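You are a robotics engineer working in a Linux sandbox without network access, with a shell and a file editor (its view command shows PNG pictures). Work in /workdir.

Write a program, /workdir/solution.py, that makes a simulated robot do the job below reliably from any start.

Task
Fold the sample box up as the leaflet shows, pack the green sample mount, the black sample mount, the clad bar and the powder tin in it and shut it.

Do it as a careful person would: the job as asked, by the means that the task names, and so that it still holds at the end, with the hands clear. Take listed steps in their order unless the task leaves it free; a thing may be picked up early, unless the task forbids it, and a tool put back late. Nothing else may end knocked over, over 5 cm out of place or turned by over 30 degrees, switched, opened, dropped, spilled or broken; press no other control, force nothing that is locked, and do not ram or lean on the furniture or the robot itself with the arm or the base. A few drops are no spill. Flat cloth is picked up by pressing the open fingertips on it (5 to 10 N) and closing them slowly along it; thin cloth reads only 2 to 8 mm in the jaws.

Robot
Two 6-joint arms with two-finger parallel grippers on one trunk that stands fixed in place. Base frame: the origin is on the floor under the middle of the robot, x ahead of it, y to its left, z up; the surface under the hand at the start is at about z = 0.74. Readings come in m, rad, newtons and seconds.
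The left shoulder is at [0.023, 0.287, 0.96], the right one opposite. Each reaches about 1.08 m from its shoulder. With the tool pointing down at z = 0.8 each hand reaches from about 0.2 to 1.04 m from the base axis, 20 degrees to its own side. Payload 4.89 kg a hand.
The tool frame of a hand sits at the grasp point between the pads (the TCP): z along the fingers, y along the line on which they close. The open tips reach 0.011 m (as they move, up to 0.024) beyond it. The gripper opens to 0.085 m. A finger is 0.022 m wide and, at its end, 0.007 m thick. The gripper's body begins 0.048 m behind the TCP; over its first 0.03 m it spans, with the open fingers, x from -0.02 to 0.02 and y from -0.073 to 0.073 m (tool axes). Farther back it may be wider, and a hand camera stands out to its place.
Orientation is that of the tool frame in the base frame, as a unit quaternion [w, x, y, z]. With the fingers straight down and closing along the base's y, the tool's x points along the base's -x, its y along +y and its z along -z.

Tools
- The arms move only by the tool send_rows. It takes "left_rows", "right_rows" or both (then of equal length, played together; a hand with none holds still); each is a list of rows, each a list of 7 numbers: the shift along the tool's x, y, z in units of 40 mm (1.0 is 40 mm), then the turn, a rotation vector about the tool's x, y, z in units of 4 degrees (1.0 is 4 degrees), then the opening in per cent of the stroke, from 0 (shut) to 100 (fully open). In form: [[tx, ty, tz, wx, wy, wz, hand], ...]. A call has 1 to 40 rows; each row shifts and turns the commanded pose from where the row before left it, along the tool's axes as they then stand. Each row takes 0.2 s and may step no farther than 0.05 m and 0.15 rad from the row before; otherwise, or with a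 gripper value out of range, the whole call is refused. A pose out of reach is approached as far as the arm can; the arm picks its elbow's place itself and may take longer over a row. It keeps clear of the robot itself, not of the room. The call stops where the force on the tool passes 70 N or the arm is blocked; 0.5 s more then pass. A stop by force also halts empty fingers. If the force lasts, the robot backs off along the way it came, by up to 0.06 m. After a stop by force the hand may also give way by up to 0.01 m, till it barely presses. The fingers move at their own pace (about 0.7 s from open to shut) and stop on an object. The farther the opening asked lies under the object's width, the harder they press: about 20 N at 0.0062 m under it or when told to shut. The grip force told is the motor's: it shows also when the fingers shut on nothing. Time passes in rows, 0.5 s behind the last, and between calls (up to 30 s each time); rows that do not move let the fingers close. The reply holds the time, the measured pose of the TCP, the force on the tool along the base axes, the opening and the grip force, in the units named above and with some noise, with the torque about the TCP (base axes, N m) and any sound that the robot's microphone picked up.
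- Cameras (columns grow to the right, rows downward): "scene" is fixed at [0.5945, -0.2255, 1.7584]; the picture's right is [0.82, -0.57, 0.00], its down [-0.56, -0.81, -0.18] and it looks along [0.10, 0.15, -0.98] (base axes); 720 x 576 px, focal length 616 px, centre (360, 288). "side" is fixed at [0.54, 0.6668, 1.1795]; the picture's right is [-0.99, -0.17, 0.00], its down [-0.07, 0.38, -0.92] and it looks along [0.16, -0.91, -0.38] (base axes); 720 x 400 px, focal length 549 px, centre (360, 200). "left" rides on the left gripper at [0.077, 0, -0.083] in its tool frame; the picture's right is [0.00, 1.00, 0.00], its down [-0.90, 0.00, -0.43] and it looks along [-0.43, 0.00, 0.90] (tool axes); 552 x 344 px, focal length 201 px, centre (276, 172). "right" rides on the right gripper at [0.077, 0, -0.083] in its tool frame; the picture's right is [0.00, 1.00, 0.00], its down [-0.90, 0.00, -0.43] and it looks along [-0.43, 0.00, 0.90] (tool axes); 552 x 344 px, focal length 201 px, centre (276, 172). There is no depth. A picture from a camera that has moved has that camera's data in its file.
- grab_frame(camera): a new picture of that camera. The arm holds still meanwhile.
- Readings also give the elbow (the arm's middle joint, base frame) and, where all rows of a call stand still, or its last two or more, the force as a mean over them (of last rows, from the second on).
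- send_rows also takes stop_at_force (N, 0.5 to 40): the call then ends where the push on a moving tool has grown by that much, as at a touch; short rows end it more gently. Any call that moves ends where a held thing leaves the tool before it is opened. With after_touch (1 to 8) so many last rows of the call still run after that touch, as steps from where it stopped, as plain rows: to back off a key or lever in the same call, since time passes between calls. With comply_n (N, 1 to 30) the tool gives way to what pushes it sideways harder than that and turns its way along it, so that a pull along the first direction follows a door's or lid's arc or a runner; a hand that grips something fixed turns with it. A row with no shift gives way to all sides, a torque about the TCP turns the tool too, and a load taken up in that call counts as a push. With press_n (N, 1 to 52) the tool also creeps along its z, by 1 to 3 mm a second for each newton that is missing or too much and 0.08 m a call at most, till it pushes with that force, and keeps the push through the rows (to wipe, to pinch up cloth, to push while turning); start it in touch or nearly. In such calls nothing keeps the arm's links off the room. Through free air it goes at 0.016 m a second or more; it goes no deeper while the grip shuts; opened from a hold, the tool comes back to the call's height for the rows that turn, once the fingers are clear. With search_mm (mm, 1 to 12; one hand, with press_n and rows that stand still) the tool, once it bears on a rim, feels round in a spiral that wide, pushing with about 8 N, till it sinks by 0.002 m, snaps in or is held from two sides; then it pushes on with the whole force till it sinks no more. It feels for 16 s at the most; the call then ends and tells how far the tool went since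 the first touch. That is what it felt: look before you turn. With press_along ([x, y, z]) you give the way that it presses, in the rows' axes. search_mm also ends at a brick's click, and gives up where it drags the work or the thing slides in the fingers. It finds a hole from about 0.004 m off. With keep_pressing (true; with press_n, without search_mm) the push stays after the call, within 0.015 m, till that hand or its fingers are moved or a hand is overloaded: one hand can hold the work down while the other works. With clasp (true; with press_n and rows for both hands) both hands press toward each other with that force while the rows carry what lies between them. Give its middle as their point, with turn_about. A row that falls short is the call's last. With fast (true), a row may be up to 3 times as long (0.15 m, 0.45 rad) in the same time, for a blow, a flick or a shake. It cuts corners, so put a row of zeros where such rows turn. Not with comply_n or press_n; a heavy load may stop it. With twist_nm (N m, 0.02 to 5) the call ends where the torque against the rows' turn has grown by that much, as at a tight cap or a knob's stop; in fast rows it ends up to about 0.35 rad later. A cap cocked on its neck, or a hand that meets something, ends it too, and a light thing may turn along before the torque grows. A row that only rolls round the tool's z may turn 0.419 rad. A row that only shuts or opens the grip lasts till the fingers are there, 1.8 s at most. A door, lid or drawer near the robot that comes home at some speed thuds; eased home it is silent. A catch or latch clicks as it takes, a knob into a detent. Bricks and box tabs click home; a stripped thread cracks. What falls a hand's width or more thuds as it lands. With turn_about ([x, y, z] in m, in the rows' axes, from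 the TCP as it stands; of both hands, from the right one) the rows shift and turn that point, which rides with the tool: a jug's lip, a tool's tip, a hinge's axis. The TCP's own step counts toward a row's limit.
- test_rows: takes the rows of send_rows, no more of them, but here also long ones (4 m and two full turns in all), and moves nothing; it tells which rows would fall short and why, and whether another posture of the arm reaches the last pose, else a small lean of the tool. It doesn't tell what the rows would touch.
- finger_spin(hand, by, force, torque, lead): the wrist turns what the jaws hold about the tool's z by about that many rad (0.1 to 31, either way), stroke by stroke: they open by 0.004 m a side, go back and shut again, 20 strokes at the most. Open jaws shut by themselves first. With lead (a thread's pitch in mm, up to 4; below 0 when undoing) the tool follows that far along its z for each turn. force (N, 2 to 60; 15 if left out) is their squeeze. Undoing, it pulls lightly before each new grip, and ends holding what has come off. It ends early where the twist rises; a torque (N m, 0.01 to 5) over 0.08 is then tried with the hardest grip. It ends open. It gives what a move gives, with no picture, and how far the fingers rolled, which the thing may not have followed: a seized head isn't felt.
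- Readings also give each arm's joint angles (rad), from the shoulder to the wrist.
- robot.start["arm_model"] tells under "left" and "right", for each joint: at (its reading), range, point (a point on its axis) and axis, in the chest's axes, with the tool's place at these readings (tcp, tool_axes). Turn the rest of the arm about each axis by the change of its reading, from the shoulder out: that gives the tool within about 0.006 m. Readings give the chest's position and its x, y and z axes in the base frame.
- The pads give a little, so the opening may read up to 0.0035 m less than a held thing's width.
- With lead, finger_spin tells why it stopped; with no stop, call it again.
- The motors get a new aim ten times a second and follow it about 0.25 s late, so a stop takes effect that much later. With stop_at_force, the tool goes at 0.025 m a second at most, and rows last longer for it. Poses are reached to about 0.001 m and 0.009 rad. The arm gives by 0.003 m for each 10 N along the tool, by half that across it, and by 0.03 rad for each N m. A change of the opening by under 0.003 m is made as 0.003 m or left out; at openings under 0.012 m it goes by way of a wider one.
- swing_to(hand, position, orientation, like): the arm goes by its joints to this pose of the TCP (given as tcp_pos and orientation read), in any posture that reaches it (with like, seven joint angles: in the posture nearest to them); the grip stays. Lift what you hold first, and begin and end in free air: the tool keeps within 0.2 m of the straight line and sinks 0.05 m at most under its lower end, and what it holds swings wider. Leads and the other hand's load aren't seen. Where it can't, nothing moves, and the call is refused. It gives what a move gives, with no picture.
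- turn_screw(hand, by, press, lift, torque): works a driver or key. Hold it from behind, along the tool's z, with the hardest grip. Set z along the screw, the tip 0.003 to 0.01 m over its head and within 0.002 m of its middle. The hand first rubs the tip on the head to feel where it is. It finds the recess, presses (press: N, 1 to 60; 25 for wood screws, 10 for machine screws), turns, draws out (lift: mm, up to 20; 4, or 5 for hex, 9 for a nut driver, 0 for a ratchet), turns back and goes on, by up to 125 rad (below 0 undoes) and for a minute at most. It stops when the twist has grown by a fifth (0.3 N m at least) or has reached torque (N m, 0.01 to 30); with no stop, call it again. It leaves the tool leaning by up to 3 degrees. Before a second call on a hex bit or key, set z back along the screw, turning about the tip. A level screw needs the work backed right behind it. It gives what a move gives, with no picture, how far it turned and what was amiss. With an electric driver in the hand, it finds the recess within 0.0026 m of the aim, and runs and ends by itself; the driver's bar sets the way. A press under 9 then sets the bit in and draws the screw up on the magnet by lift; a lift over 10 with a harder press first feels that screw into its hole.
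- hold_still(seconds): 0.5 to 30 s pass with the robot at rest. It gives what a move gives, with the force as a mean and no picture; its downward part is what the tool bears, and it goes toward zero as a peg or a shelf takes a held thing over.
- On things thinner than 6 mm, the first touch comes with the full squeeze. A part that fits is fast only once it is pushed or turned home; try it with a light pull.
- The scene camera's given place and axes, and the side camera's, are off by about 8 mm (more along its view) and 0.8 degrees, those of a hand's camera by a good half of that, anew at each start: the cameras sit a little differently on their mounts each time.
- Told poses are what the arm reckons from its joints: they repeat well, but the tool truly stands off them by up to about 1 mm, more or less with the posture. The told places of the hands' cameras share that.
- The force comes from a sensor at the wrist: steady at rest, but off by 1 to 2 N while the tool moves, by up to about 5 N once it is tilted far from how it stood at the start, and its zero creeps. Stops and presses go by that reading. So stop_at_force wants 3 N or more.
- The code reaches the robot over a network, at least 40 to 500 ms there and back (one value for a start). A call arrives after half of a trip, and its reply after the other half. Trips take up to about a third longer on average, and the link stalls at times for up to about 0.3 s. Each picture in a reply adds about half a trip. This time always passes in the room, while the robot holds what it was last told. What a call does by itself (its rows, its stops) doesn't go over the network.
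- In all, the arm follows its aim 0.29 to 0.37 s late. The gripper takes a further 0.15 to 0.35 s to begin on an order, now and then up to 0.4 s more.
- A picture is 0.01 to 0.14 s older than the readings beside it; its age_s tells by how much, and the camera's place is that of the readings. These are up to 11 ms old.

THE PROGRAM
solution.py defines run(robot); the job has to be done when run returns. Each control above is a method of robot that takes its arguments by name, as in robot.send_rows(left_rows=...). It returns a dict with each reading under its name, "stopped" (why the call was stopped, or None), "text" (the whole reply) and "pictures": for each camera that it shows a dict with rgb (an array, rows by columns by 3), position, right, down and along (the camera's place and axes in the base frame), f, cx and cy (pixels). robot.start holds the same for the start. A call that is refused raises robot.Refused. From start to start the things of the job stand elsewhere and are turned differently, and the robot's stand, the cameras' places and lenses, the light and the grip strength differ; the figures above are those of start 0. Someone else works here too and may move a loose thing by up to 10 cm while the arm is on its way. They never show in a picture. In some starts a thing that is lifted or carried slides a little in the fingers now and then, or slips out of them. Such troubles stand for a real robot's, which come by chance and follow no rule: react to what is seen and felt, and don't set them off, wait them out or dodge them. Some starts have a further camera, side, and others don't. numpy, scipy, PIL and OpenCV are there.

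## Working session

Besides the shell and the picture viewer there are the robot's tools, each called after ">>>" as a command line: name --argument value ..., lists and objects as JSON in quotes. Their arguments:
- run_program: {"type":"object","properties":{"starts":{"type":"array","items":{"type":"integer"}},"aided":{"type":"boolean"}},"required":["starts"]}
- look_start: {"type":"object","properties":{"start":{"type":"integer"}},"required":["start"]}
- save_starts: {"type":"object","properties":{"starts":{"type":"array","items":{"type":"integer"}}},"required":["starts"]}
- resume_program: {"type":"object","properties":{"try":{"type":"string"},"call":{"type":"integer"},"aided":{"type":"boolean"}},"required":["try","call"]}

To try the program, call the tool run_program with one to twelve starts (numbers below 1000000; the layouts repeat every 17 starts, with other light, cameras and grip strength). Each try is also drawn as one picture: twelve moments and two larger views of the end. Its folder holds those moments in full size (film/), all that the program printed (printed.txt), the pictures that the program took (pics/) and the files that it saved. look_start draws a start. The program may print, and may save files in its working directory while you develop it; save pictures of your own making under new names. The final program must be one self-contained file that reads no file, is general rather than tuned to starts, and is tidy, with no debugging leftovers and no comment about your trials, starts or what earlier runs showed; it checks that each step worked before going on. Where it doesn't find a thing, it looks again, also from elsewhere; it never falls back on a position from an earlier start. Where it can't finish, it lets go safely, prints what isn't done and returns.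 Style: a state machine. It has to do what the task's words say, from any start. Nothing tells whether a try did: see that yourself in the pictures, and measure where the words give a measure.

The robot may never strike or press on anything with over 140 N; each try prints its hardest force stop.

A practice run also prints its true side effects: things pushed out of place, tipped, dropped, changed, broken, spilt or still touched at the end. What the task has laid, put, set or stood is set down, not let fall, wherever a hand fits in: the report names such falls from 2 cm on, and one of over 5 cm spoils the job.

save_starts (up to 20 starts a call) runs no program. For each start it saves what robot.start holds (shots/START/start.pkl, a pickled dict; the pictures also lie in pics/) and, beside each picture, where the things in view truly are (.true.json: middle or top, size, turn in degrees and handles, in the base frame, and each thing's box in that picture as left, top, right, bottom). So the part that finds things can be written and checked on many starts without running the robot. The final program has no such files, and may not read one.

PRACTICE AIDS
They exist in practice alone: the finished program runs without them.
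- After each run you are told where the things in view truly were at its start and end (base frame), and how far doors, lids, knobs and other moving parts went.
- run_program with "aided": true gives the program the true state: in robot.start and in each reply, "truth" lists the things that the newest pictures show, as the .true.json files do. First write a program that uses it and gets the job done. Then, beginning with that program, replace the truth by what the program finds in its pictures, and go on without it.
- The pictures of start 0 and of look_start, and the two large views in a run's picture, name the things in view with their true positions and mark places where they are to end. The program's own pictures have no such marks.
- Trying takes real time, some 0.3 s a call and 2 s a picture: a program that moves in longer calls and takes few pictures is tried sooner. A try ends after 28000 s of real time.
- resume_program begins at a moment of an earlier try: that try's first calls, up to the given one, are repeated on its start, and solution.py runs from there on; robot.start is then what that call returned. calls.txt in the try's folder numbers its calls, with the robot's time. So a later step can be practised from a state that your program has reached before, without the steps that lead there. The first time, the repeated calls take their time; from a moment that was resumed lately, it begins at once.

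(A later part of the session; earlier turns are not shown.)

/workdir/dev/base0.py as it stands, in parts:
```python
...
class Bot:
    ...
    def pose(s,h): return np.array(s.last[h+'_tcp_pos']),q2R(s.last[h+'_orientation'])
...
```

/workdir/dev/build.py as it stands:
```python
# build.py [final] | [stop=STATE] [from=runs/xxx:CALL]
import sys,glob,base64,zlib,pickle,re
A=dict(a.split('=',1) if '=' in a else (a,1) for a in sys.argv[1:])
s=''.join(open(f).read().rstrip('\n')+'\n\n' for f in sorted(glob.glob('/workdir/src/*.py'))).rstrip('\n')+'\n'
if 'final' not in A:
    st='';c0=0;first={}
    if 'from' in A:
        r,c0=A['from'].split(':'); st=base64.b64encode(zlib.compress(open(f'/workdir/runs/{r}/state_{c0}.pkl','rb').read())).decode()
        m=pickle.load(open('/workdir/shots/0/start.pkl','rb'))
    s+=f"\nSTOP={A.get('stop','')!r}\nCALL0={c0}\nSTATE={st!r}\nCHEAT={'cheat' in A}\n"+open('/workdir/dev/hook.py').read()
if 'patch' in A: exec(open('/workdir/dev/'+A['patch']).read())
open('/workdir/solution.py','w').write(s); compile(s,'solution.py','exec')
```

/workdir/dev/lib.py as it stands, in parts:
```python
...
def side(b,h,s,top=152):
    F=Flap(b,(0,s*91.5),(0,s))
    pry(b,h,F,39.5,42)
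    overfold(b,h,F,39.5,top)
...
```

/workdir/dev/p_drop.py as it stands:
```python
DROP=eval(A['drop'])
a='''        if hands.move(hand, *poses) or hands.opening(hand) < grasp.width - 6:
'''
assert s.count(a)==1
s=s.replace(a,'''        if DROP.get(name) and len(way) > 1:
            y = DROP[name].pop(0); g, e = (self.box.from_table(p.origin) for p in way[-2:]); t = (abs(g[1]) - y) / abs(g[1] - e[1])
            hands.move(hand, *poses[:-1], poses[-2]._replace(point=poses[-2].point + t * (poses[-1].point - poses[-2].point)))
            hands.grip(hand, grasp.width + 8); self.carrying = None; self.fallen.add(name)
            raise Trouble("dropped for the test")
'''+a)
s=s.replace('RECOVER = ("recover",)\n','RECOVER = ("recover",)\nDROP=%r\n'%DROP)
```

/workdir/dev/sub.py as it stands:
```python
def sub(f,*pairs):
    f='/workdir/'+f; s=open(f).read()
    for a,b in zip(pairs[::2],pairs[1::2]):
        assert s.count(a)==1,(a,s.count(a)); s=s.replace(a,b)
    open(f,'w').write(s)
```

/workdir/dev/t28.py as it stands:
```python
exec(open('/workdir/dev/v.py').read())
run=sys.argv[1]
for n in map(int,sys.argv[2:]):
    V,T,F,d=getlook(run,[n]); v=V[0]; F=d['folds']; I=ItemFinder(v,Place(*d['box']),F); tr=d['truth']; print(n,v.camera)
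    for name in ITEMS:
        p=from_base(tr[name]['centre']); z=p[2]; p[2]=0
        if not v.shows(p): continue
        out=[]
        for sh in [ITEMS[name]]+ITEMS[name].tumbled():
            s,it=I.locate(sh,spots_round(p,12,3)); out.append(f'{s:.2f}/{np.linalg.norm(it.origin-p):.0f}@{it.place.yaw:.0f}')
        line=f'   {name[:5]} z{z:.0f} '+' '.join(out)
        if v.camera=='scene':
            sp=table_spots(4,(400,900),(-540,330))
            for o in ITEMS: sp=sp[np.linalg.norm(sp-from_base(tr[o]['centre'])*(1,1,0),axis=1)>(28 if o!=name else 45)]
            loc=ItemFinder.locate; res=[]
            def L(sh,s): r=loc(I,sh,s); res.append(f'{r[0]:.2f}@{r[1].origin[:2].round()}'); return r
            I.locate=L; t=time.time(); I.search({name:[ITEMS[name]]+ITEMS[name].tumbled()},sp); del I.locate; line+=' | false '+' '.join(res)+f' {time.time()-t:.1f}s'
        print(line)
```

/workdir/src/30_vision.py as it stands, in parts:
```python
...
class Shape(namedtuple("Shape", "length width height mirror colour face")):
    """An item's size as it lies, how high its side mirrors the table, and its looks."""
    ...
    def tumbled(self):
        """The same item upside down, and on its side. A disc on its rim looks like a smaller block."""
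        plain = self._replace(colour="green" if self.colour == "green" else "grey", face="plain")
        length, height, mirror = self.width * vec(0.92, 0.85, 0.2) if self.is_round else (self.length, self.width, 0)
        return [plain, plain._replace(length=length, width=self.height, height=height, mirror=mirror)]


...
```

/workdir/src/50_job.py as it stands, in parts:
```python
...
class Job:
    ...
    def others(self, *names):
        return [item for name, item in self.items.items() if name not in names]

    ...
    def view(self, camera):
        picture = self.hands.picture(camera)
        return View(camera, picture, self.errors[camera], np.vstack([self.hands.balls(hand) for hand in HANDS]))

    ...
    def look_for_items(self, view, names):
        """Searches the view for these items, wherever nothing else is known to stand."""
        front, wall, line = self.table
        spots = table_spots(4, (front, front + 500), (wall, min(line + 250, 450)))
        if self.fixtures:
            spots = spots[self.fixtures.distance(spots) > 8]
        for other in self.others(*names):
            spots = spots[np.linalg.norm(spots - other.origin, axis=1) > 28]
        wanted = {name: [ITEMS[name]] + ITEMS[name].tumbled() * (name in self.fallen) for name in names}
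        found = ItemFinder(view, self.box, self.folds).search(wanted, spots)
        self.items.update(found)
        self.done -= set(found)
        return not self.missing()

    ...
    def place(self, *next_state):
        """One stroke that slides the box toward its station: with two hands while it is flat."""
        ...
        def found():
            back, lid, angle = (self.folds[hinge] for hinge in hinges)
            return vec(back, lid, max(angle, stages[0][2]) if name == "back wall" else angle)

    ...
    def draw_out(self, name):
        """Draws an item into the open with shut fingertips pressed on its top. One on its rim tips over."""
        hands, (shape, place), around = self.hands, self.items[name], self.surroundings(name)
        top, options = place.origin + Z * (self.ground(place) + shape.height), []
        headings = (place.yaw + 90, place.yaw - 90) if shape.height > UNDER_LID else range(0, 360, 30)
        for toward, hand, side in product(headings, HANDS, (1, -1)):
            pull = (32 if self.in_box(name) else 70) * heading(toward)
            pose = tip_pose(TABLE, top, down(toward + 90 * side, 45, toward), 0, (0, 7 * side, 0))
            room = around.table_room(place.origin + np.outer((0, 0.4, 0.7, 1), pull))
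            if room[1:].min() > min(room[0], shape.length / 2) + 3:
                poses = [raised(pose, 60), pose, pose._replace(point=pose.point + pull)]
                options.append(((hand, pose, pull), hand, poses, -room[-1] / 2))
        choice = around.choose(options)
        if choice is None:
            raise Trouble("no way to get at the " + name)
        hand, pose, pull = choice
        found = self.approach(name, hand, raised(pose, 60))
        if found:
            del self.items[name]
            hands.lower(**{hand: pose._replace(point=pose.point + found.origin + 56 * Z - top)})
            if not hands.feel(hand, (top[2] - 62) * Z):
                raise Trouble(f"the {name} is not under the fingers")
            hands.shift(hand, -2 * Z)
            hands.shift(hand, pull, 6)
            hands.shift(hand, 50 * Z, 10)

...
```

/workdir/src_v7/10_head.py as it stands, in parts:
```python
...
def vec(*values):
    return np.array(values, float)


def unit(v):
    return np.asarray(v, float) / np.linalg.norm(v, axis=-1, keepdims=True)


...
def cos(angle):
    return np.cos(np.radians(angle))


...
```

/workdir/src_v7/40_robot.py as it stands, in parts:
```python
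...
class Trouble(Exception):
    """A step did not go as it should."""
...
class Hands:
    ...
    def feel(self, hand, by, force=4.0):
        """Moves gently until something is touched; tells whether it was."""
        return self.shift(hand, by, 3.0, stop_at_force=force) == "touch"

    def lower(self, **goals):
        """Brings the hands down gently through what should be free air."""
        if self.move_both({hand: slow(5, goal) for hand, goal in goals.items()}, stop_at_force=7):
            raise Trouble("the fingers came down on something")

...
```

View /workdir/dev/o.png

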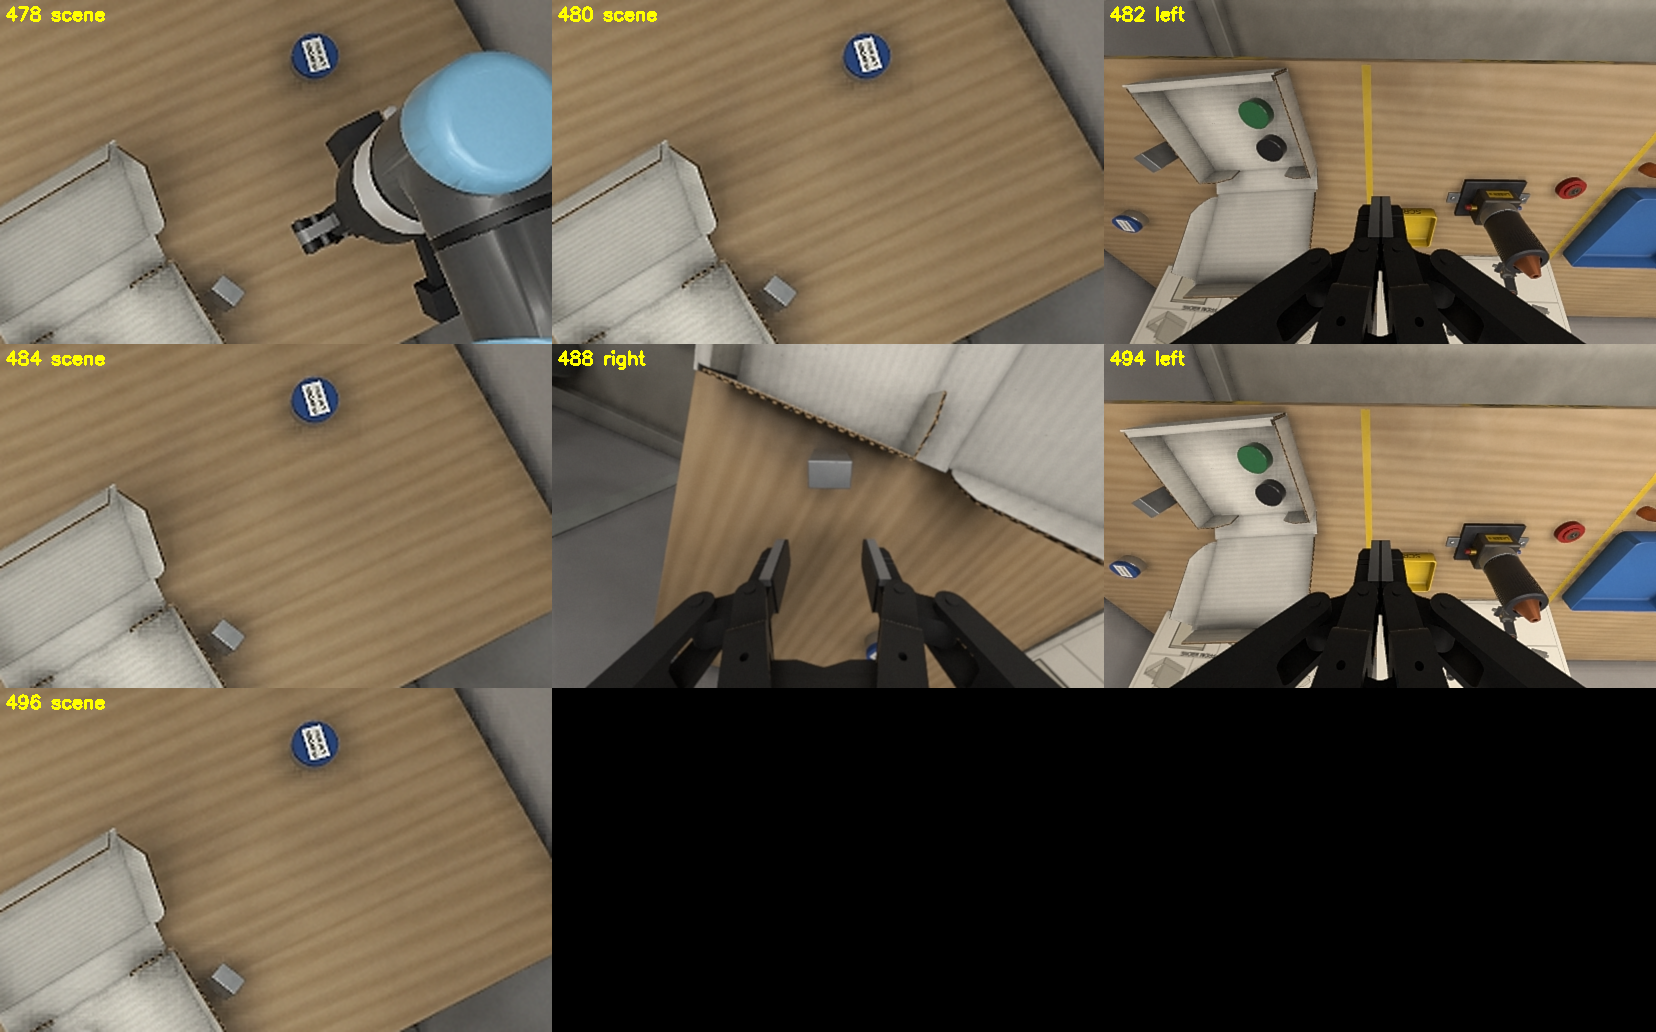

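```bash
cd /workdir && python3 - <<'E'
exec(open('dev/sub.py').read())
sub('src/30_vision.py',
'''        """The same item upside down, and on its side. A disc on its rim looks like a smaller block."""
        plain = self._replace(colour="green" if self.colour == "green" else "grey", face="plain")
        length, height, mirror = self.width * vec(0.92, 0.85, 0.2) if self.is_round else (self.length, self.width, 0)
        return [plain, plain._replace(length=length, width=self.height, height=height, mirror=mirror)]
''','''        """The same item upside down, on its side and on end. A disc on its rim looks like a smaller block."""
        length, width, height = self[:3]
        upright = [(0.92 * width, height, 0.85 * width, 0.2 * width)] if self.is_round \\
            else [(length, height, width, 0), (width, height, length, 0)]
        return [Shape(*size, "green" if self.colour == "green" else "grey", "plain") for size in [self[:4], *upright]]
''')
sub('src/50_job.py',
'''        """Searches the view for these items, wherever nothing else is known to stand."""
''','''        """Searches the view for these items, wherever it looks down steeply and at nothing that is known."""
''',
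'''        for other in self.others(*names):
            spots = spots[np.linalg.norm(spots - other.origin, axis=1) > 28]
''','''        sights = unit(view.eye - spots - 10 * Z)
        passes = [np.linalg.norm(np.cross(sights, view.eye - other.origin - 10 * Z), axis=1) > 28
                  for other in self.others(*names)]
        spots = spots[np.all([sights[:, 2] > cos(50), *passes], 0)]
''',
'''        if choice is None:
            raise Trouble("no way to get at the " + name)
''','''        if choice is None:
            self.faint.discard(name)
            raise Trouble("no way to get at the " + name)
''',
'''            hands.lower(**{hand: pose._replace(point=pose.point + found.origin + 56 * Z - top)})
            if not hands.feel(hand, (top[2] - 62) * Z):
''','''            above = max(56 - top[2], 14) * Z
            hands.lower(**{hand: pose._replace(point=pose.point + found.origin - place.origin + above)})
            if not hands.feel(hand, -above - 6 * Z):
''')
E
python3 dev/t28.py 061_start104 478 480 488 446
```

```text
478 scene
   green z13 0.88/0@0 0.83/0@0 0.40/9@90 | false 0.14@[778. 183.] 0.09@[786. 210.] 0.31@[778. 184.] 1.6s
   black z13 0.02/4@0 0.77/0@0 0.28/5@83 | false 0.41@[ 754. -460.] 0.50@[ 754. -460.] 0.49@[762. 114.] 1.6s
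   clad  z30 0.26/13@37 0.22/13@37 0.23/17@27 0.67/2@24 | false 0.65@[ 758. -470.] 0.55@[ 758. -470.] 0.51@[ 760. -470.] 0.49@[760. 112.] 4.5s
   powde z12 0.92/1@0 0.40/5@0 0.41/8@-2 | false 0.03@[799. 211.] 0.47@[ 750. -460.] 0.52@[ 756. -460.] 1.4s
480 scene
   green z13 0.91/0@0 0.84/0@0 0.40/9@89 | false 0.00@[ 542. -546.] 0.00@[ 542. -546.] 0.00@[ 542. -546.] 1.2s
   black z13 0.03/9@0 0.85/1@0 0.25/6@83 | false 0.28@[755. 230.] 0.34@[755. 230.] 0.39@[779. 204.] 1.6s
   clad  z30 0.28/14@38 0.24/14@38 0.24/13@44 0.67/2@27 | false 0.40@[810. 240.] 0.34@[810. 240.] 0.36@[795. 217.] 0.48@[740. 286.] 5.1s
   powde z12 0.92/1@0 0.39/5@0 0.41/8@-2 | false 0.00@[ 542. -546.] 0.34@[756. 228.] 0.34@[807. 232.] 1.3s
488 right
   clad  z30 0.33/11@23 0.30/11@23 0.24/14@25 0.62/2@26
446 scene
   green z13 0.87/1@0 0.82/1@0 0.40/9@90 | false 0.08@[786. 210.] 0.09@[786. 210.] 0.11@[788. 214.] 1.1s
   black z13 0.17/6@0 0.82/3@0 0.24/7@111 | false 0.40@[ 754. -459.] 0.49@[ 754. -459.] 0.49@[763. 114.] 1.1s
   powde z12 0.92/1@0 0.40/5@0 0.41/8@-2 | false 0.03@[799. 210.] 0.46@[ 749. -457.] 0.52@[ 756. -458.] 1.2s
```

```bash
cd /workdir && ls runs/061_start104/*.pkl | head -20; sed -n 455,462p runs/061_start104/calls.txt; python3 dev/build.py from=061_start104:458 patch=p_drop.py "drop={'clad bar':[100],'powder tin':[88]}"
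```

```text
runs/061_start104/shots.pkl
runs/061_start104/state_397.pkl
runs/061_start104/state_415.pkl
runs/061_start104/state_427.pkl
runs/061_start104/state_446.pkl
runs/061_start104/state_458.pkl
runs/061_start104/state_478.pkl
runs/061_start104/state_484.pkl
runs/061_start104/state_488.pkl
runs/061_start104/state_490.pkl
runs/061_start104/state_496.pkl
runs/061_start104/state_508.pkl
runs/061_start104/state_520.pkl
runs/061_start104/state_533.pkl
runs/061_start104/state_545.pkl
runs/061_start104/state_558.pkl
runs/061_start104/state_571.pkl
runs/061_start104/state_583.pkl
455 991.1 s send_rows
456 993.3 s send_rows
457 995.3 s send_rows
458 996.8 s send_rows
459 1002.0 s send_rows
460 1003.2 s send_rows
461 1003.3 s grab_frame
462 1009.2 s send_rows
```

>>> resume_program --try "061_start104" --call 458 --aided true

```text
start 104: the program ran to its end; ended at 1731 s after 275 calls; force stops 0; side effects: none; picture: runs/062_start104/film.png
truly, at the start (base frame, m): sample box middle [0.758, -0.213, 0.741], turned -112.0 degrees; green sample mount middle [0.767, 0.147, 0.75], turned 21.0 degrees; sample box inside top [0.759, -0.214, 0.743], turned -112.0 degrees; black sample mount middle [0.692, -0.015, 0.75], turned -55.0 degrees; clad bar middle [0.675, -0.387, 0.749], turned -23.0 degrees; powder tin middle [0.852, -0.468, 0.752], turned -11.0 degrees; outer cone middle [0.78, 0.265, 0.876], turned -90.0 degrees; union nut middle [0.78, 0.265, 0.839], turned -90.0 degrees; sample box right front ear middle [0.625, -0.279, 0.741], turned to 0.0 degrees (shut 90.0, open 0.0); sample box left front ear middle [0.71, -0.074, 0.741], turned to 0.0 degrees (shut 90.0, open 0.0); sample box right side middle [0.715, -0.316, 0.741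], turned to 0.0 degrees (shut 90.0, open 0.0); sample box inner wall middle [0.627, -0.159, 0.741], turned to 0.0 degrees (shut 90.0, open 0.0); sample box wall top middle [0.648, -0.168, 0.741], turned to 0.0 degrees (shut 90.0, open 0.0); scrap tray middle [0.86, 0.11, 0.752], turned -90.0 degrees; sample box front wall middle [0.669, -0.177, 0.741], turned to -0.0 degrees (shut 90.0, open 0.0)
truly, at the end (base frame, m): sample box middle [0.619, -0.11, 0.741], turned -121.0 degrees; green sample mount middle [0.615, -0.068, 0.753], turned 46.0 degrees; sample box inside top [0.62, -0.111, 0.743], turned -121.0 degrees; black sample mount middle [0.663, -0.096, 0.753], turned -15.0 degrees; clad bar middle [0.631, -0.154, 0.752], turned 60.0 degrees; powder tin middle [0.583, -0.127, 0.755], turned 19.0 degrees; sample box right lid wing middle [0.632, -0.224, 0.841], turned to 72.5 degrees (shut 90.0, open 0.0); sample box right side middle [0.572, -0.189, 0.761], turned to 88.7 degrees (shut 90.0, open 0.0); sample box lid flap middle [0.664, -0.137, 0.906], turned to 96.6 degrees (shut 90.0, open 0.0); sample box wall top middle [0.556, -0.072, 0.781], turned to 89.1 degrees (shut 90.0, open 0.0); sample box right back ear middle [0.647, -0.207, 0.761], turned to 88.8 degrees (shut 90.0, open 0.0); sample box front wall middle [0.553, -0.071, 0.761], turned to 89.2 degrees (shut 90.0, open 0.0); sample box inner wall middle [0.559, -0.074, 0.761], turned to 89.8 degrees (shut 90.0, open 0.0)
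truly, parts that move: sample box right front ear turns from 90 (shut) to 0 (open) degrees: 0 at the start, 0 to 89.5 on the way, 89.5 at the end; sample box left front ear turns from 90 (shut) to 0 (open) degrees: 0 at the start, 0 to 0 on the way, 0 at the end; sample box right side turns from 90 (shut) to 0 (open) degrees: 0 at the start, 0 to 90 on the way, 88.7 at the end; sample box inner wall turns from 90 (shut) to 0 (open) degrees: 0 at the start, 0 to 89.8 on the way, 89.8 at the end; sample box wall top turns from 90 (shut) to 0 (open) degrees: 0 at the start, 0 to 90.2 on the way, 89.1 at the end; sample box front wall turns from 90 (shut) to 0 (open) degrees: -0 at the start, -0 to 90.7 on the way, 89.2 at the end; sample box left lid wing turns from 90 (shut) to 0 (open) degrees: 66.2 at the start, 66.2 to 111.8 on the way, 72.6 at the end; sample box right lid wing turns from 90 (shut) to 0 (open) degrees: 66.5 at the start, 66.5 to 105.4 on the way, 72.5 at the end
pack clad bar: dropped for the test
pack powder tin: dropped for the test
shut: a wing of the lid is caught
shut: a wing of the lid is caught
shut: a wing of the lid is caught
Gave up at 'shut'. Not done: shutting the box.
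```

View /workdir/runs/062_start104/film.png

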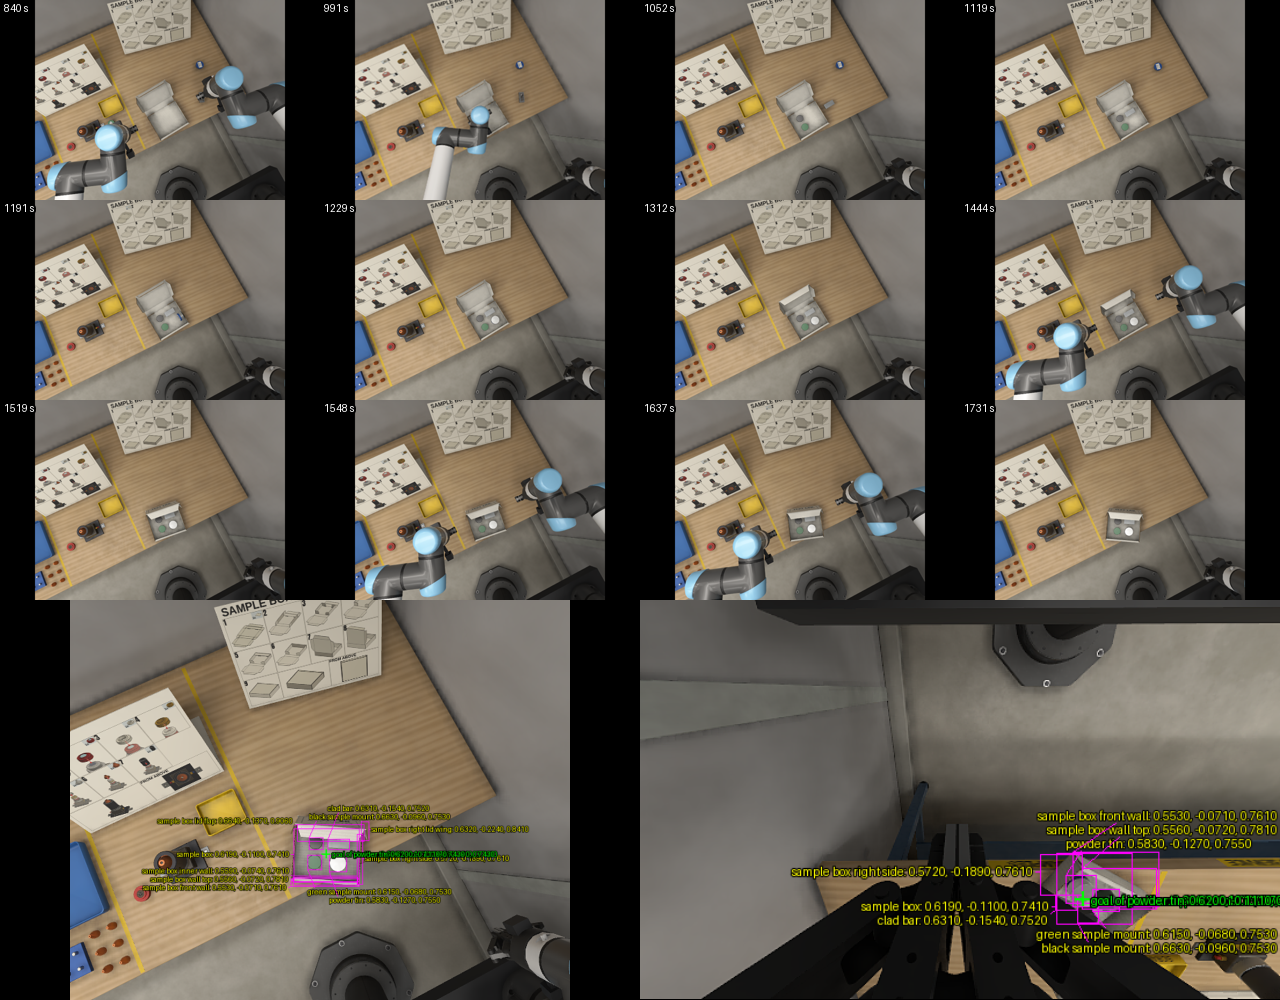

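```bash
cd /workdir && grep -n "==\|items#\|carry\|draw_out\|!!" runs/062_start104/log.txt | cut -c1-250 | sed 's/true rfe.*bw/bw/' | head -60
```

```text
1:== after #459 next ('pack', 'clad bar') box [ 642.5 -150.1    4.7] cpu 1 bw:38 rbe:89 fw:89 wt:90 ls:89 iw:89 lbe:89 l:20 lfe:90 rw:66 lw:66 lf:67
5:   items#462 scene powde [ 851.5 -468.5    0. ] miss 0.7 clad  [ 674.  -389.5  157. ] miss 2.7 green [ 615.8 -118.2   64.7] miss 0.3 black[flip] [ 669.6 -113.7  -40.3] miss 1.6
6:   carry clad bar ('right', 28, 0, 0) [ 677.2 -181.3   94.7]
13:!! pack clad bar: dropped for the test
20:   items#478 scene powde [ 851.5 -468.5    0. ] miss 0.7 green [ 615.4 -117.8   64.4] miss 0.6 black[flip] [ 669.3 -113.6  -40.6] miss 1.9 clad  [ 669. -303.   95.] miss 1.4
21:== after #478 next ('pack', 'clad bar') box [ 642.  -149.8    4.4] cpu 13 bw:38 rbe:89 fw:89 wt:90 ls:89 iw:89 lbe:89 l:20 lfe:90 rw:66 lw:66 lf:67
24:   items#480 scene powde [ 851.5 -468.5    0. ] miss 0.7 green [ 615.8 -118.2   64.7] miss 0.3 black[flip] [ 669.6 -113.8  -40.3] miss 1.6 clad  [ 669.  -303.5   95. ] miss 1.8
25:   carry clad bar ('right', 28, 0, 0) [ 677.2 -181.4   94.7]
35:== after #490 next ('pack', 'powder tin') box [ 642.5 -150.1    4.7] cpu 14 bw:38 rbe:89 fw:89 wt:90 ls:89 iw:89 lbe:89 l:20 lfe:90 rw:66 lw:66 lf:67
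38:   items#492 scene powde [ 851.5 -468.5    0. ] miss 0.7 green [ 615.8 -118.2   64.7] miss 0.3 black[flip] [ 669.6 -113.8  -40.3] miss 1.6 clad [flip] [ 677.  -182.5   94. ] miss 2.5
41:   items#494 scene powde [ 851.5 -468.5    0. ] miss 0.7 green [ 615.8 -118.1   64.7] miss 0.3 black[flip] [ 669.6 -113.7  -40.3] miss 1.6 clad [flip] [ 677.  -182.4   94. ] miss 2.4
42:   carry powder tin ('right', 47, 195, -12) [ 848. -454.    0.]
52:== after #504 next ('pack', 'clad bar') box [ 642.5 -150.     4.7] cpu 25 bw:38 rbe:89 fw:89 wt:90 ls:89 iw:89 lbe:89 l:20 lfe:90 rw:66 lw:66 lf:67
55:   items#506 scene green [ 615.8 -118.2   64.7] miss 0.3 black[flip] [ 669.6 -113.7  -40.3] miss 1.6 clad [flip] [ 677.  -182.4   94. ] miss 2.4 powde [ 847. -454.    0.] miss 1.4
56:   carry clad bar ('left', 28, 0, 0) [ 677.2 -181.3   94.7]
59:== after #509 next ('pack', 'clad bar') box [ 642.5 -150.1    4.7] cpu 27 bw:38 rbe:89 fw:89 wt:90 ls:89 iw:89 lbe:89 l:20 lfe:90 rw:66 lw:66 lf:67
62:   items#511 scene green [ 615.8 -118.1   64.7] miss 0.3 black[flip] [ 669.6 -113.7  -40.3] miss 1.6 clad [flip] [ 677.  -182.4   94. ] miss 2.4 powde [ 847. -454.    0.] miss 1.4
63:   carry clad bar ('left', 28, 0, 0) [ 677.2 -181.3   94.7]
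73:== after #521 next ('pack', 'powder tin') box [ 642.5 -150.1    4.7] cpu 28 bw:38 rbe:89 fw:89 wt:90 ls:89 iw:89 lbe:89 l:20 lfe:90 rw:66 lw:66 lf:67
76:   items#523 scene green [ 615.8 -118.2   64.7] miss 0.3 black[flip] [ 669.6 -113.8  -40.3] miss 1.6 powde [ 847. -454.    0.] miss 1.4 clad [flip] [ 677.2 -181.4   94.7] miss 2.5
77:   carry powder tin ('right', 47, 180, 0) [ 622.7 -184.4    4.7]
84:!! pack powder tin: dropped for the test
93:   items#541 scene green [ 615.6 -117.9   64.4] miss 0.4 black[flip] [ 669.5 -113.8  -40.6] miss 1.7 clad [flip] [ 676.7 -181.4   94.4] miss 2.7 powde[side] [ 630.5 -229.5    5. ] miss 5.5
94:== after #541 next ('pack', 'powder tin') box [ 642.2 -150.     4.4] cpu 33 bw:38 rbe:89 fw:89 wt:90 ls:89 iw:89 lbe:89 l:20 lfe:90 rw:66 lw:66 lf:67
97:   items#543 scene green [ 615.8 -118.3   64.7] miss 0.4 black[flip] [ 669.6 -113.9  -40.3] miss 1.6 clad [flip] [ 677.2 -181.5   94.7] miss 2.6 powde[side] [ 631.7 -227.3   15. ] miss 3.7
98:   draw_out powder tin
105:== after #550 next ('find_items',) box [ 642.5 -150.2    4.7] cpu 33 bw:38 rbe:89 fw:89 wt:90 ls:89 iw:89 lbe:89 l:20 lfe:90 rw:66 lw:66 lf:67
108:   items#552 scene green [ 615.8 -118.2   64.7] miss 0.3 black[flip] [ 669.6 -113.8  -40.3] miss 1.6 clad [flip] [ 677.2 -181.4   94.7] miss 2.5 powde[flip] [ 625.  -190.5    0. ] miss 2.7
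109:== after #552 next ('pack', 'powder tin') box [ 642.5 -150.1    4.7] cpu 35 bw:38 rbe:89 fw:89 wt:90 ls:89 iw:89 lbe:89 l:20 lfe:90 rw:66 lw:66 lf:67
112:   items#554 scene green [ 615.8 -118.2   64.7] miss 0.3 black[flip] [ 669.6 -113.8  -40.3] miss 1.6 clad [flip] [ 677.2 -181.4   94.7] miss 2.5 powde[flip] [ 625.  -190.5    0. ] miss 2.7
113:   carry powder tin ('left', 47, 150, 0) [ 622.7 -184.4   34.7]
123:== after #564 next ('squeeze_flap',) box [ 642.5 -150.1    4.7] cpu 36 bw:38 rbe:89 fw:89 wt:90 ls:89 iw:89 lbe:89 l:20 lfe:90 rw:66 lw:66 lf:67
140:== after #584 next ('shut',) box [ 642.  -150.2    4.5] cpu 41 bw:38 rbe:89 fw:90 wt:90 ls:89 iw:89 lbe:90 l:24 lfe:90 rw:66 lw:66 lf:99
143:   items#586 scene green [ 615.8 -119.9   64.8] miss 1.9 black[flip] [ 669.6 -115.4  -40.2] miss 2.0 clad [flip] [ 677.3 -183.    94.8] miss 3.1 powde[flip] [ 622.9 -186.1   34.8] miss 1.1
172:== after #618 next ('squeeze_flap',) box [ 640.9 -146.5    3.7] cpu 55 bw:91 rbe:90 fw:89 wt:90 ls:89 iw:89 lbe:90 l:89 lfe:90 rw:87 lw:87 lf:98
190:== after #638 next ('shut',) box [ 641.  -143.1    2.9] cpu 62 bw:91 rbe:89 fw:90 wt:90 ls:89 iw:89 lbe:88 l:41 lfe:90 rw:70 lw:70 lf:97
193:   items#640 scene green [ 615.7 -110.9   63.1] miss 0.7 black[flip] [ 669.6 -108.   -41.9] miss 1.4 clad [flip] [ 675.2 -175.8   93.1] miss 2.0 powde[flip] [ 620.7 -177.2   33.1] miss 0.4
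212:!! shut: a wing of the lid is caught
219:   items#669 scene green [613.8 -98.4  52.8] miss 0.9 black[flip] [ 667.4 -105.2  -52.2] miss 1.6 clad [flip] [ 660.8 -172.9   82.8] miss 2.2 powde[flip] [ 607.  -164.6   22.8] miss 1.0
220:== after #669 next ('shut',) box [ 633.4 -135.2   -7.2] cpu 80 bw:52 rbe:89 fw:89 wt:90 ls:90 iw:90 lbe:90 l:51 lfe:90 rw:72 lw:73 lf:97
223:   items#671 scene green [613.5 -98.5  52.8] miss 0.7 black[flip] [ 667.  -105.3  -52.2] miss 2.0 clad [flip] [ 660.4 -173.1   82.8] miss 2.6 powde[flip] [ 606.6 -164.7   22.8] miss 0.6
242:!! shut: a wing of the lid is caught
249:   items#699 scene green [611.6 -83.4  41.1] miss 0.8 black[flip] [ 662.7 -100.9  -63.9] miss 1.3 clad [flip] [ 642.6 -165.9   71.1] miss 2.3 powde[flip] [ 591.5 -146.8   11.1] miss 0.5
250:== after #699 next ('shut',) box [ 623.3 -123.3  -18.9] cpu 100 bw:53 rbe:89 fw:89 wt:89 ls:89 iw:90 lbe:90 l:51 lfe:90 rw:72 lw:73 lf:97
253:   items#701 scene green [611.  -83.4  41.2] miss 0.6 black[flip] [ 662.1 -100.9  -63.8] miss 1.9 clad [flip] [ 642.1 -165.9   71.2] miss 2.7 powde[flip] [ 591.  -146.9   11.2] miss 0.2
272:!! shut: a wing of the lid is caught
279:   items#730 scene green [615.4 -68.3  29.2] miss 0.5 black[flip] [661.8 -95.9 -75.8] miss 1.2 clad [flip] [ 628.7 -155.3   59.2] miss 2.7 powde[flip] [ 582.6 -126.2   -0.8] miss 0.9
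280:== after #730 next ('shut',) box [ 618.6 -109.8  -30.8] cpu 128 bw:52 rbe:89 fw:89 wt:89 ls:89 iw:90 lbe:90 l:51 lfe:90 rw:72 lw:73 lf:97
284:!! Gave up at 'shut'. Not done: shutting the box.
```

```bash
cd /workdir && sed -n 140,222p runs/062_start104/log.txt | cut -c1-230
```

```text
== after #584 next ('shut',) box [ 642.  -150.2    4.5] cpu 41 true rfe:90 rs:89 bw:38 rbe:89 fw:90 wt:90 ls:89 iw:89 lbe:90 l:24 lfe:90 rw:66 lw:66 lf:99
#585 1312s  |l [-268.1 572.8 236.7] e[0.2 -0.2 0.9] F[-1 0 0] o0.0 |r [-347. -182.1 234.3] e[0.4 0.9 -1.5] F[0 1 0] o0.0 
   look#586 match 0.97 doubt 0.25 moved [ 0.6 -1.6] 0.3 miss [-0.4 -0.8] -0.2 bw 47/38
   items#586 scene green [ 615.8 -119.9   64.8] miss 1.9 black[flip] [ 669.6 -115.4  -40.2] miss 2.0 clad [flip] [ 677.3 -183.    94.8] miss 3.1 powde[flip] [ 622.9 -186.1   34.8] miss 1.1
#587 1317s  |l [45.6 199. 208. ] e[-0.9 -0.4 -2.9] F[0 0 0] o0.0 |r [13.8 -198.7 209.6] e[0.5 0.5 -1.3] F[0 1 0] o0.0 
#588 1318s  |l [46.6 199.1 211.4] e[-0.1 -0.2 0.5] F[-1 1 0] o0.0 
   look#591 match 0.78 doubt 0.11 moved [-0.8  1.8] -0.4 miss [-1.2  1. ] -0.6 bw 48/38
#592 1324s  |l [-81.1 57.6 49.2] e[0.1 -0.3 0.9] F[-1 1 0] o0.0 |r [250. -89.6 159.8] e[-0.  0.2 -0.3] F[1 -1 0] o43.9 bw:47
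#593 1326s pkp |l [-81.3 57.8 38.7] e[-0.3 -0.1 -9.7] F[-2 3 14] o0.0 
#594 1327s  |l F[-3  5 15] |r [224.6 -71.6 79.5] e[-0.3 1.3 -0.2] F[1 0 -1] o43.9 
#595 1335s  |l F[-3  5 15] |r [-6. -82.9 112.7] e[0.5 1.1 -0.4] F[2 -1 -1] o44.3 l:43
#596 1341s wait |l [-81.  57.6 38.6] e[-1.  0.4 5.5] F[-2 4 14] o0.0 |r [-6.1 -82.8 112.6] e[0.5 1.1 -0.4] F[2 -1 -1] o43.9 
#597 1342s  |l F[-3  4 15] |r [10.3 -82.8 124.9] e[0.2 1.2 -1.3] F[1 -2 -1] o43.9 l:38
#598 1343s  |l [-91.2 68.3 56.6] e[-1.  1.1 -1.4] F[0 2 0] o0.0 
#599 1348s  |l [-4.6 113. 119.8] e[-0.  0.2 -0.6] F[1 -2 1] o0.0 bw:88
#600 1350s  |l [-4.1 94. 120.2] e[0.4 1.1 -0.2] F[1 2 1] o0.0 |r [10.7 -64.6 126. ] e[0.6 -0.4 -0.2] F[1 -6 -1] o44.6 rw:102 lw:104
#601 1351s  |l [-17.8 94.1 104.4] e[-0.2 1.2 -0.9] F[0 0 2] o0.0 |r [-6.4 -63.1 112. ] e[0.3 1. -1. ] F[2 -4 -1] o44.3 bw:91 l:43 rw:104
#602 1353s  |l [-24.3 93.8 93.1] e[0.5 0.9 -0.2] F[1 2 2] o0.0 |r [-14.7 -63.2 102.1] e[0.2 0.9 -0.3] F[2 -3 0] o44.6 l:50
#603 1354s  |l [-30.7 93.9 81. ] e[-0.1 1.  0.3] F[0 2 2] o0.0 |r [-21.3 -63.  90.7] e[0.4 1. -0.2] F[2 -3 1] o44.6 l:56
#604 1356s  |l [-34.9 94.1 67.3] e[0.  1.2 -0.1] F[0 2 1] o0.0 |r [-27.4 -63.  78. ] e[-0.1 1. -0.6] F[2 -5 1] o44.6 l:64
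#605 1357s  |l [-37.7 94.2 53.9] e[-0.2 1.2 0.2] F[1 2 1] o0.0 |r [-31.1 -62.3 65.4] e[-0.2 1.7 -0.2] F[3 -4 0] o44.6 l:70
#606 1360s  |l [-38.3 120.8 53.3] e[-0.7 0.8 -0.4] F[0 -1 1] o0.0 |r [-27.3 -65.  75.4] e[0.3 1.8 -0.4] F[0 0 0] o43.2 rw:87 lw:86
#607 1362s  |l [-60.3 126.1 89.9] e[-0.2 1.2 -0.1] F[0 1 1] o0.0 
#608 1364s  |l [-105.5  45.1  47.8] e[0. 0.1 0.6] F[-1 2 1] o0.0 |r [-27.4 -43.5 75.3] e[0.2 1.4 -0.5] F[2 -1 0] o0.0 
#609 1368s  |l [-75.1 45.4 47. ] e[-0.7 0.3 -0.2] F[-1 1 0] o0.0 
#610 1370s  |r [-31.4 -43.  60.9] e[0.3 1.8 -0.2] F[0 -1 2] o0.0 l:79 lf:101
#611 1371s  |l [-100.9  45.5  52.4] e[-0.5 0.4 0.2] F[-1 2 0] o0.0 lf:98
#612 1373s s |r [-33.4 -42.8 41.9] e[0. 2.1 5.3] F[1 0 2] o0.0 stopped in row 7 (right hand): the held thing left the tool; the comma l:89
#613 1374s wait |l [-101.  45.4  52.3] e[-0.6 0.3 0.1] F[0 1 0] o0.0 |r [-33.4 -42.7 42. ] e[0.1 0.1 0.9] F[1 0 1] o0.0 
#614 1376s  |r [-33.4 -42.7 53.7] e[0.1 0.1 0.6] F[0 0 -1] o0.0 
#615 1379s  |l [44.1 200.1 113.1] e[-1.  0.6 -0.5] F[-1 0 1] o0.0 |r [14.7 -199.8 114.2] e[0.1 -0.4 0.6] F[0 0 0] o0.0 
   look#618 match 0.65 doubt 0.15 moved [-0.9  3.6] -0.6 miss [-1.1 -3.5] 0.7 bw 80/91 l 17/89 fl 23/None lw 91/87 rw 1/87
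== after #618 next ('squeeze_flap',) box [ 640.9 -146.5    3.7] cpu 55 true rfe:90 rs:89 bw:91 rbe:90 fw:89 wt:90 ls:89 iw:89 lbe:90 l:89 lfe:90 rw:87 lw:87 lf:98
#619 1394s  |l [42.6 200.4 248.1] e[-0.2 0.7 -1.2] F[-1 0 0] o0.0 |r [16.3 -199.8 250.1] e[-0.7 -0.1 0.8] F[1 0 0] o0.0 
   look#622 match 0.58 doubt 0.22 moved [-0.6  0.7] -0.7 miss [-1.7 -2.8] 0.1 bw 80/91
   look#622 match 0.55 doubt 0.25 moved [-1.   2.1] -0.1 miss [-2.1  4.2] 0.1 bw 80/91
#623 1402s  |l [-82.3 58.4 48.3] e[-0.9 0.4 0.1] F[-1 2 1] o0.0 |r [39.6 -40.4 238.4] e[-0.2 -0.4 1.4] F[0 0 0] o84.2 
#624 1404s pkp |l [-82.1 58.3 38.1] e[-0.9  0.3 -10.2] F[-2 3 13] o0.0 l:50 rw:72 lw:73
#625 1412s  |l F[-2  4 13] |r [0.4 -39.6 145.3] e[-0.1 0.4 2. ] F[0 -1 -1] o84.2 l:58
#626 1413s  |l F[-2  4 14] |r [7.4 -39.8 142.2] e[-0.2 0.2 2.2] F[0 0 -1] o68.4 
#627 1415s  |l F[-2  4 13] |r [9.4 -39.7 135.9] e[-0.3 0.4 2.1] F[0 0 0] o59.8 
#628 1416s  |l F[-2  4 13] |r [12.9 -40.2 131. ] e[-0.9 -0.2 2.2] F[0 0 0] o49.7 
#629 1419s  |l F[-2  4 13] |r [19.5 -39.6 127.3] e[-0.  0.3 2.2] F[0 2 1] o37.1 l:60 lf:114
#630 1420s  |l F[-3  4 13] |r [26. -40.2 125.3] e[0. -0.3 1.9] F[0 0 1] o25.6 l:63 lf:136
#631 1422s  |l F[-2  4 13] |r [32.9 -40.3 125.8] e[0. -0.3 2.2] F[1 0 2] o11.2 lw:71 lf:164
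#632 1430s wait |l [-82.  58.  38.1] e[-1.2 0.3 5.2] F[-2 4 13] o0.0 |r [32.6 -40.2 125.8] e[-0.2 -0.3 2.2] F[0 0 2] o11.2 rw:70
#633 1433s  |l F[-3  4 13] |r [4.7 -39.6 137.3] e[-0.4 0.5 1.8] F[0 0 0] o70.6 l:60 lf:99
#634 1438s  |l F[-3  4 13] |r [137.4 -40. 216.7] e[0.5 0. 1.1] F[0 0 0] o81.7 l:41 lf:97
#635 1443s  |l [40.8 200. 209.7] e[0.4 0.3 -2.1] F[-1 0 1] o0.0 |r [19.6 -200.1 212.2] e[0.2 -0.4 0.4] F[0 1 0] o0.0 
   look#638 match 0.79 doubt 0.14 moved [0.7 2.7] -0.2 miss [-1.  -0.1] -0.1 bw 40/91 l 41/41 fl 97/None
== after #638 next ('shut',) box [ 641.  -143.1    2.9] cpu 62 true rfe:90 rs:89 bw:91 rbe:89 fw:90 wt:90 ls:89 iw:89 lbe:88 l:41 lfe:90 rw:70 lw:70 lf:97
#639 1452s  |l [-283.4 558.3 236.8] e[0. 0.2 1. ] F[0 0 1] o0.0 |r [-341.2 -199.7 236.9] e[0.2 0.2 1.1] F[0 1 -1] o0.0 
   look#640 match 0.92 doubt 0.43 moved [ 0.5 -0.5] 0.2 miss [-0.6 -0.6] 0.1 bw 40/91 l 42/41
   items#640 scene green [ 615.7 -110.9   63.1] miss 0.7 black[flip] [ 669.6 -108.   -41.9] miss 1.4 clad [flip] [ 675.2 -175.8   93.1] miss 2.0 powde[flip] [ 620.7 -177.2   33.1] miss 0.4
#641 1458s  |l [41.2 200.4 206.4] e[0.7 0.6 -2.8] F[0 0 1] o0.0 |r [19.5 -199.9 210.4] e[0.1 -0.2 1.2] F[0 0 0] o0.0 
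#642 1459s  |l [40.8 199.8 209.4] e[0.2 0.1 0.2] F[0 1 1] o0.0 
   look#645 match 0.69 doubt 0.14 moved [-0.1  0.3] -0.1 miss [-0.7 -0.2] -0.1 bw 40/91 l 42/41
#646 1465s  |l [-81.3 57.8 48.4] e[0. -0.2 0.1] F[-1 2 1] o0.0 |r [250.6 -90.2 161.8] e[0.7 -0.3 1.8] F[2 0 -1] o43.9 
#647 1468s pkp |l [-81.3 58.3 38.6] e[-0.3 0.3 -9.7] F[-2 4 14] o0.0 bw:41
#648 1469s  |l F[-2  5 14] |r [224.7 -72.8 81.6] e[-0.2 0.3 2. ] F[2 0 -1] o43.6 
#649 1478s  |l F[-5  6 14] |r [-2.7 -85.8 120.6] e[3.6 -1.8 7.3] F[10 -5 14] o46.4 fw:91 l:60 lw:69
#650 1483s wait |l [-82.4 58.7 38.6] e[-2.4 1.2 5.4] F[-5 6 14] o0.0 |r [-6.6 -85.5 116.3] e[-0.1 -1.5 3.2] F[2 -5 4] o44.6 l:58
#651 1485s  |l F[-5  6 14] |r [9.7 -83.9 127.9] e[-0.3 0.1 1.8] F[1 -3 -2] o43.6 l:55 rw:74
#652 1486s  |l [-91.2 68.  58.2] e[-1.1 0.5 0. ] F[-1 2 0] o0.0 fw:89
#653 1490s  |l [-4.8 113. 119.7] e[-0.2 0.1 -0.7] F[1 -2 1] o0.0 bw:65 l:58
#654 1492s  |l [-4.4 93.8 119.5] e[0.3 0.8 -0.9] F[0 1 1] o0.0 |r [10. -65.1 127.5] e[-0.1 -1.1 1.3] F[1 -6 0] o43.9 rw:80 lw:110
#655 1494s  |l [-17.7 94. 104.9] e[-0.3 1.1 -0.3] F[1 0 1] o0.0 |r [-6. -63.7 115.3] e[0.6 0.3 2.3] F[3 -2 2] o43.9 bw:68 rbe:92 l:64 rw:84 lw:112
#656 1496s  |l [-25.2 93.6 93.5] e[-0.4 0.7 0.2] F[1 -1 1] o0.0 |r [-13.2 -63.6 109.8] e[1.6 0.2 7.2] F[6 3 15] o45.4 rbe:98 lbe:96 lw:109
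#657 1498s  |l [-4.1 93.9 119.8] e[0.5 0.9 -0.6] F[0 0 2] o0.0 |r [9.9 -64.5 127.4] e[-0.1 -0.5 1.3] F[2 -3 -3] o43.6 rbe:89 lbe:90 l:53
#658 1500s  |l [-4.3 118.8 119.7] e[0.3 0.9 -0.7] F[1 -2 2] o0.0 |r [10. -88.4 127.5] e[-0.  0.7 1.4] F[1 -1 -1] o43.6 bw:65 l:56 rw:72 lw:73
#659 1502s  |l [-80.1 135.5 110. ] e[0.  0.6 -0.1] F[0 1 1] o0.0 l:58
#660 1509s  |r [250. -80. 131.5] e[0. -0.1 1.5] F[1 0 -1] o43.2 bw:52 l:51
!! shut: a wing of the lid is caught
#661 1510s  |l [-79.9 135.6 109.6] e[0.1 0.3 0.4] F[0 1 1] o0.0 
#662 1512s  |r [250. -81. 133.9] e[0.3 0.3 -0.5] F[1 1 -1] o57.6 
#663 1513s  |r [249.9 -81. 133.9] e[0.3 0.3 -0.5] F[2 0 -1] o57.6 
#664 1518s  |l [-282.3 558.9 235.3] e[0.7 0.6 -0.5] F[0 0 0] o0.0 |r [-341.9 -198.6 236.5] e[0.2 1. 0.7] F[0 1 -1] o0.0 
#666 1526s  |l [4.6 198.9 215. ] e[-0.3 0.5 0.7] F[-1 0 0] o0.0 |r [54.9 -197.2 213.8] e[-0.2 1.3 -0.5] F[-1 1 -1] o0.0 
   look#669 match 0.61 doubt 0.16 moved [ 0.4 -0.1] 0.0 miss [-0.6 -0.2] -0.2 bw 53/52 l 50/51 fl 104/None lw 80/73 rw 24/72
   items#669 scene green [613.8 -98.4  52.8] miss 0.9 black[flip] [ 667.4 -105.2  -52.2] miss 1.6 clad [flip] [ 660.8 -172.9   82.8] miss 2.2 powde[flip] [ 607.  -164.6   22.8] miss 1.0
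== after #669 next ('shut',) box [ 633.4 -135.2   -7.2] cpu 80 true rfe:90 rs:90 bw:52 rbe:89 fw:89 wt:90 ls:90 iw:90 lbe:90 l:51 lfe:90 rw:72 lw:73 lf:97
#670 1542s  |l [-367.1 493.7 235.6] e[0.8 0.9 -0.2] F[-1 0 0] o0.0 |r [-292.8 -262.6 236.5] e[-0.1 1.1 0.7] F[0 0 0] o0.0 
   look#671 match 0.98 doubt 0.54 moved [-0.4 -0.1] -0.0 miss [-1.  -0.3] -0.2 bw 53/52 l 50/51
```

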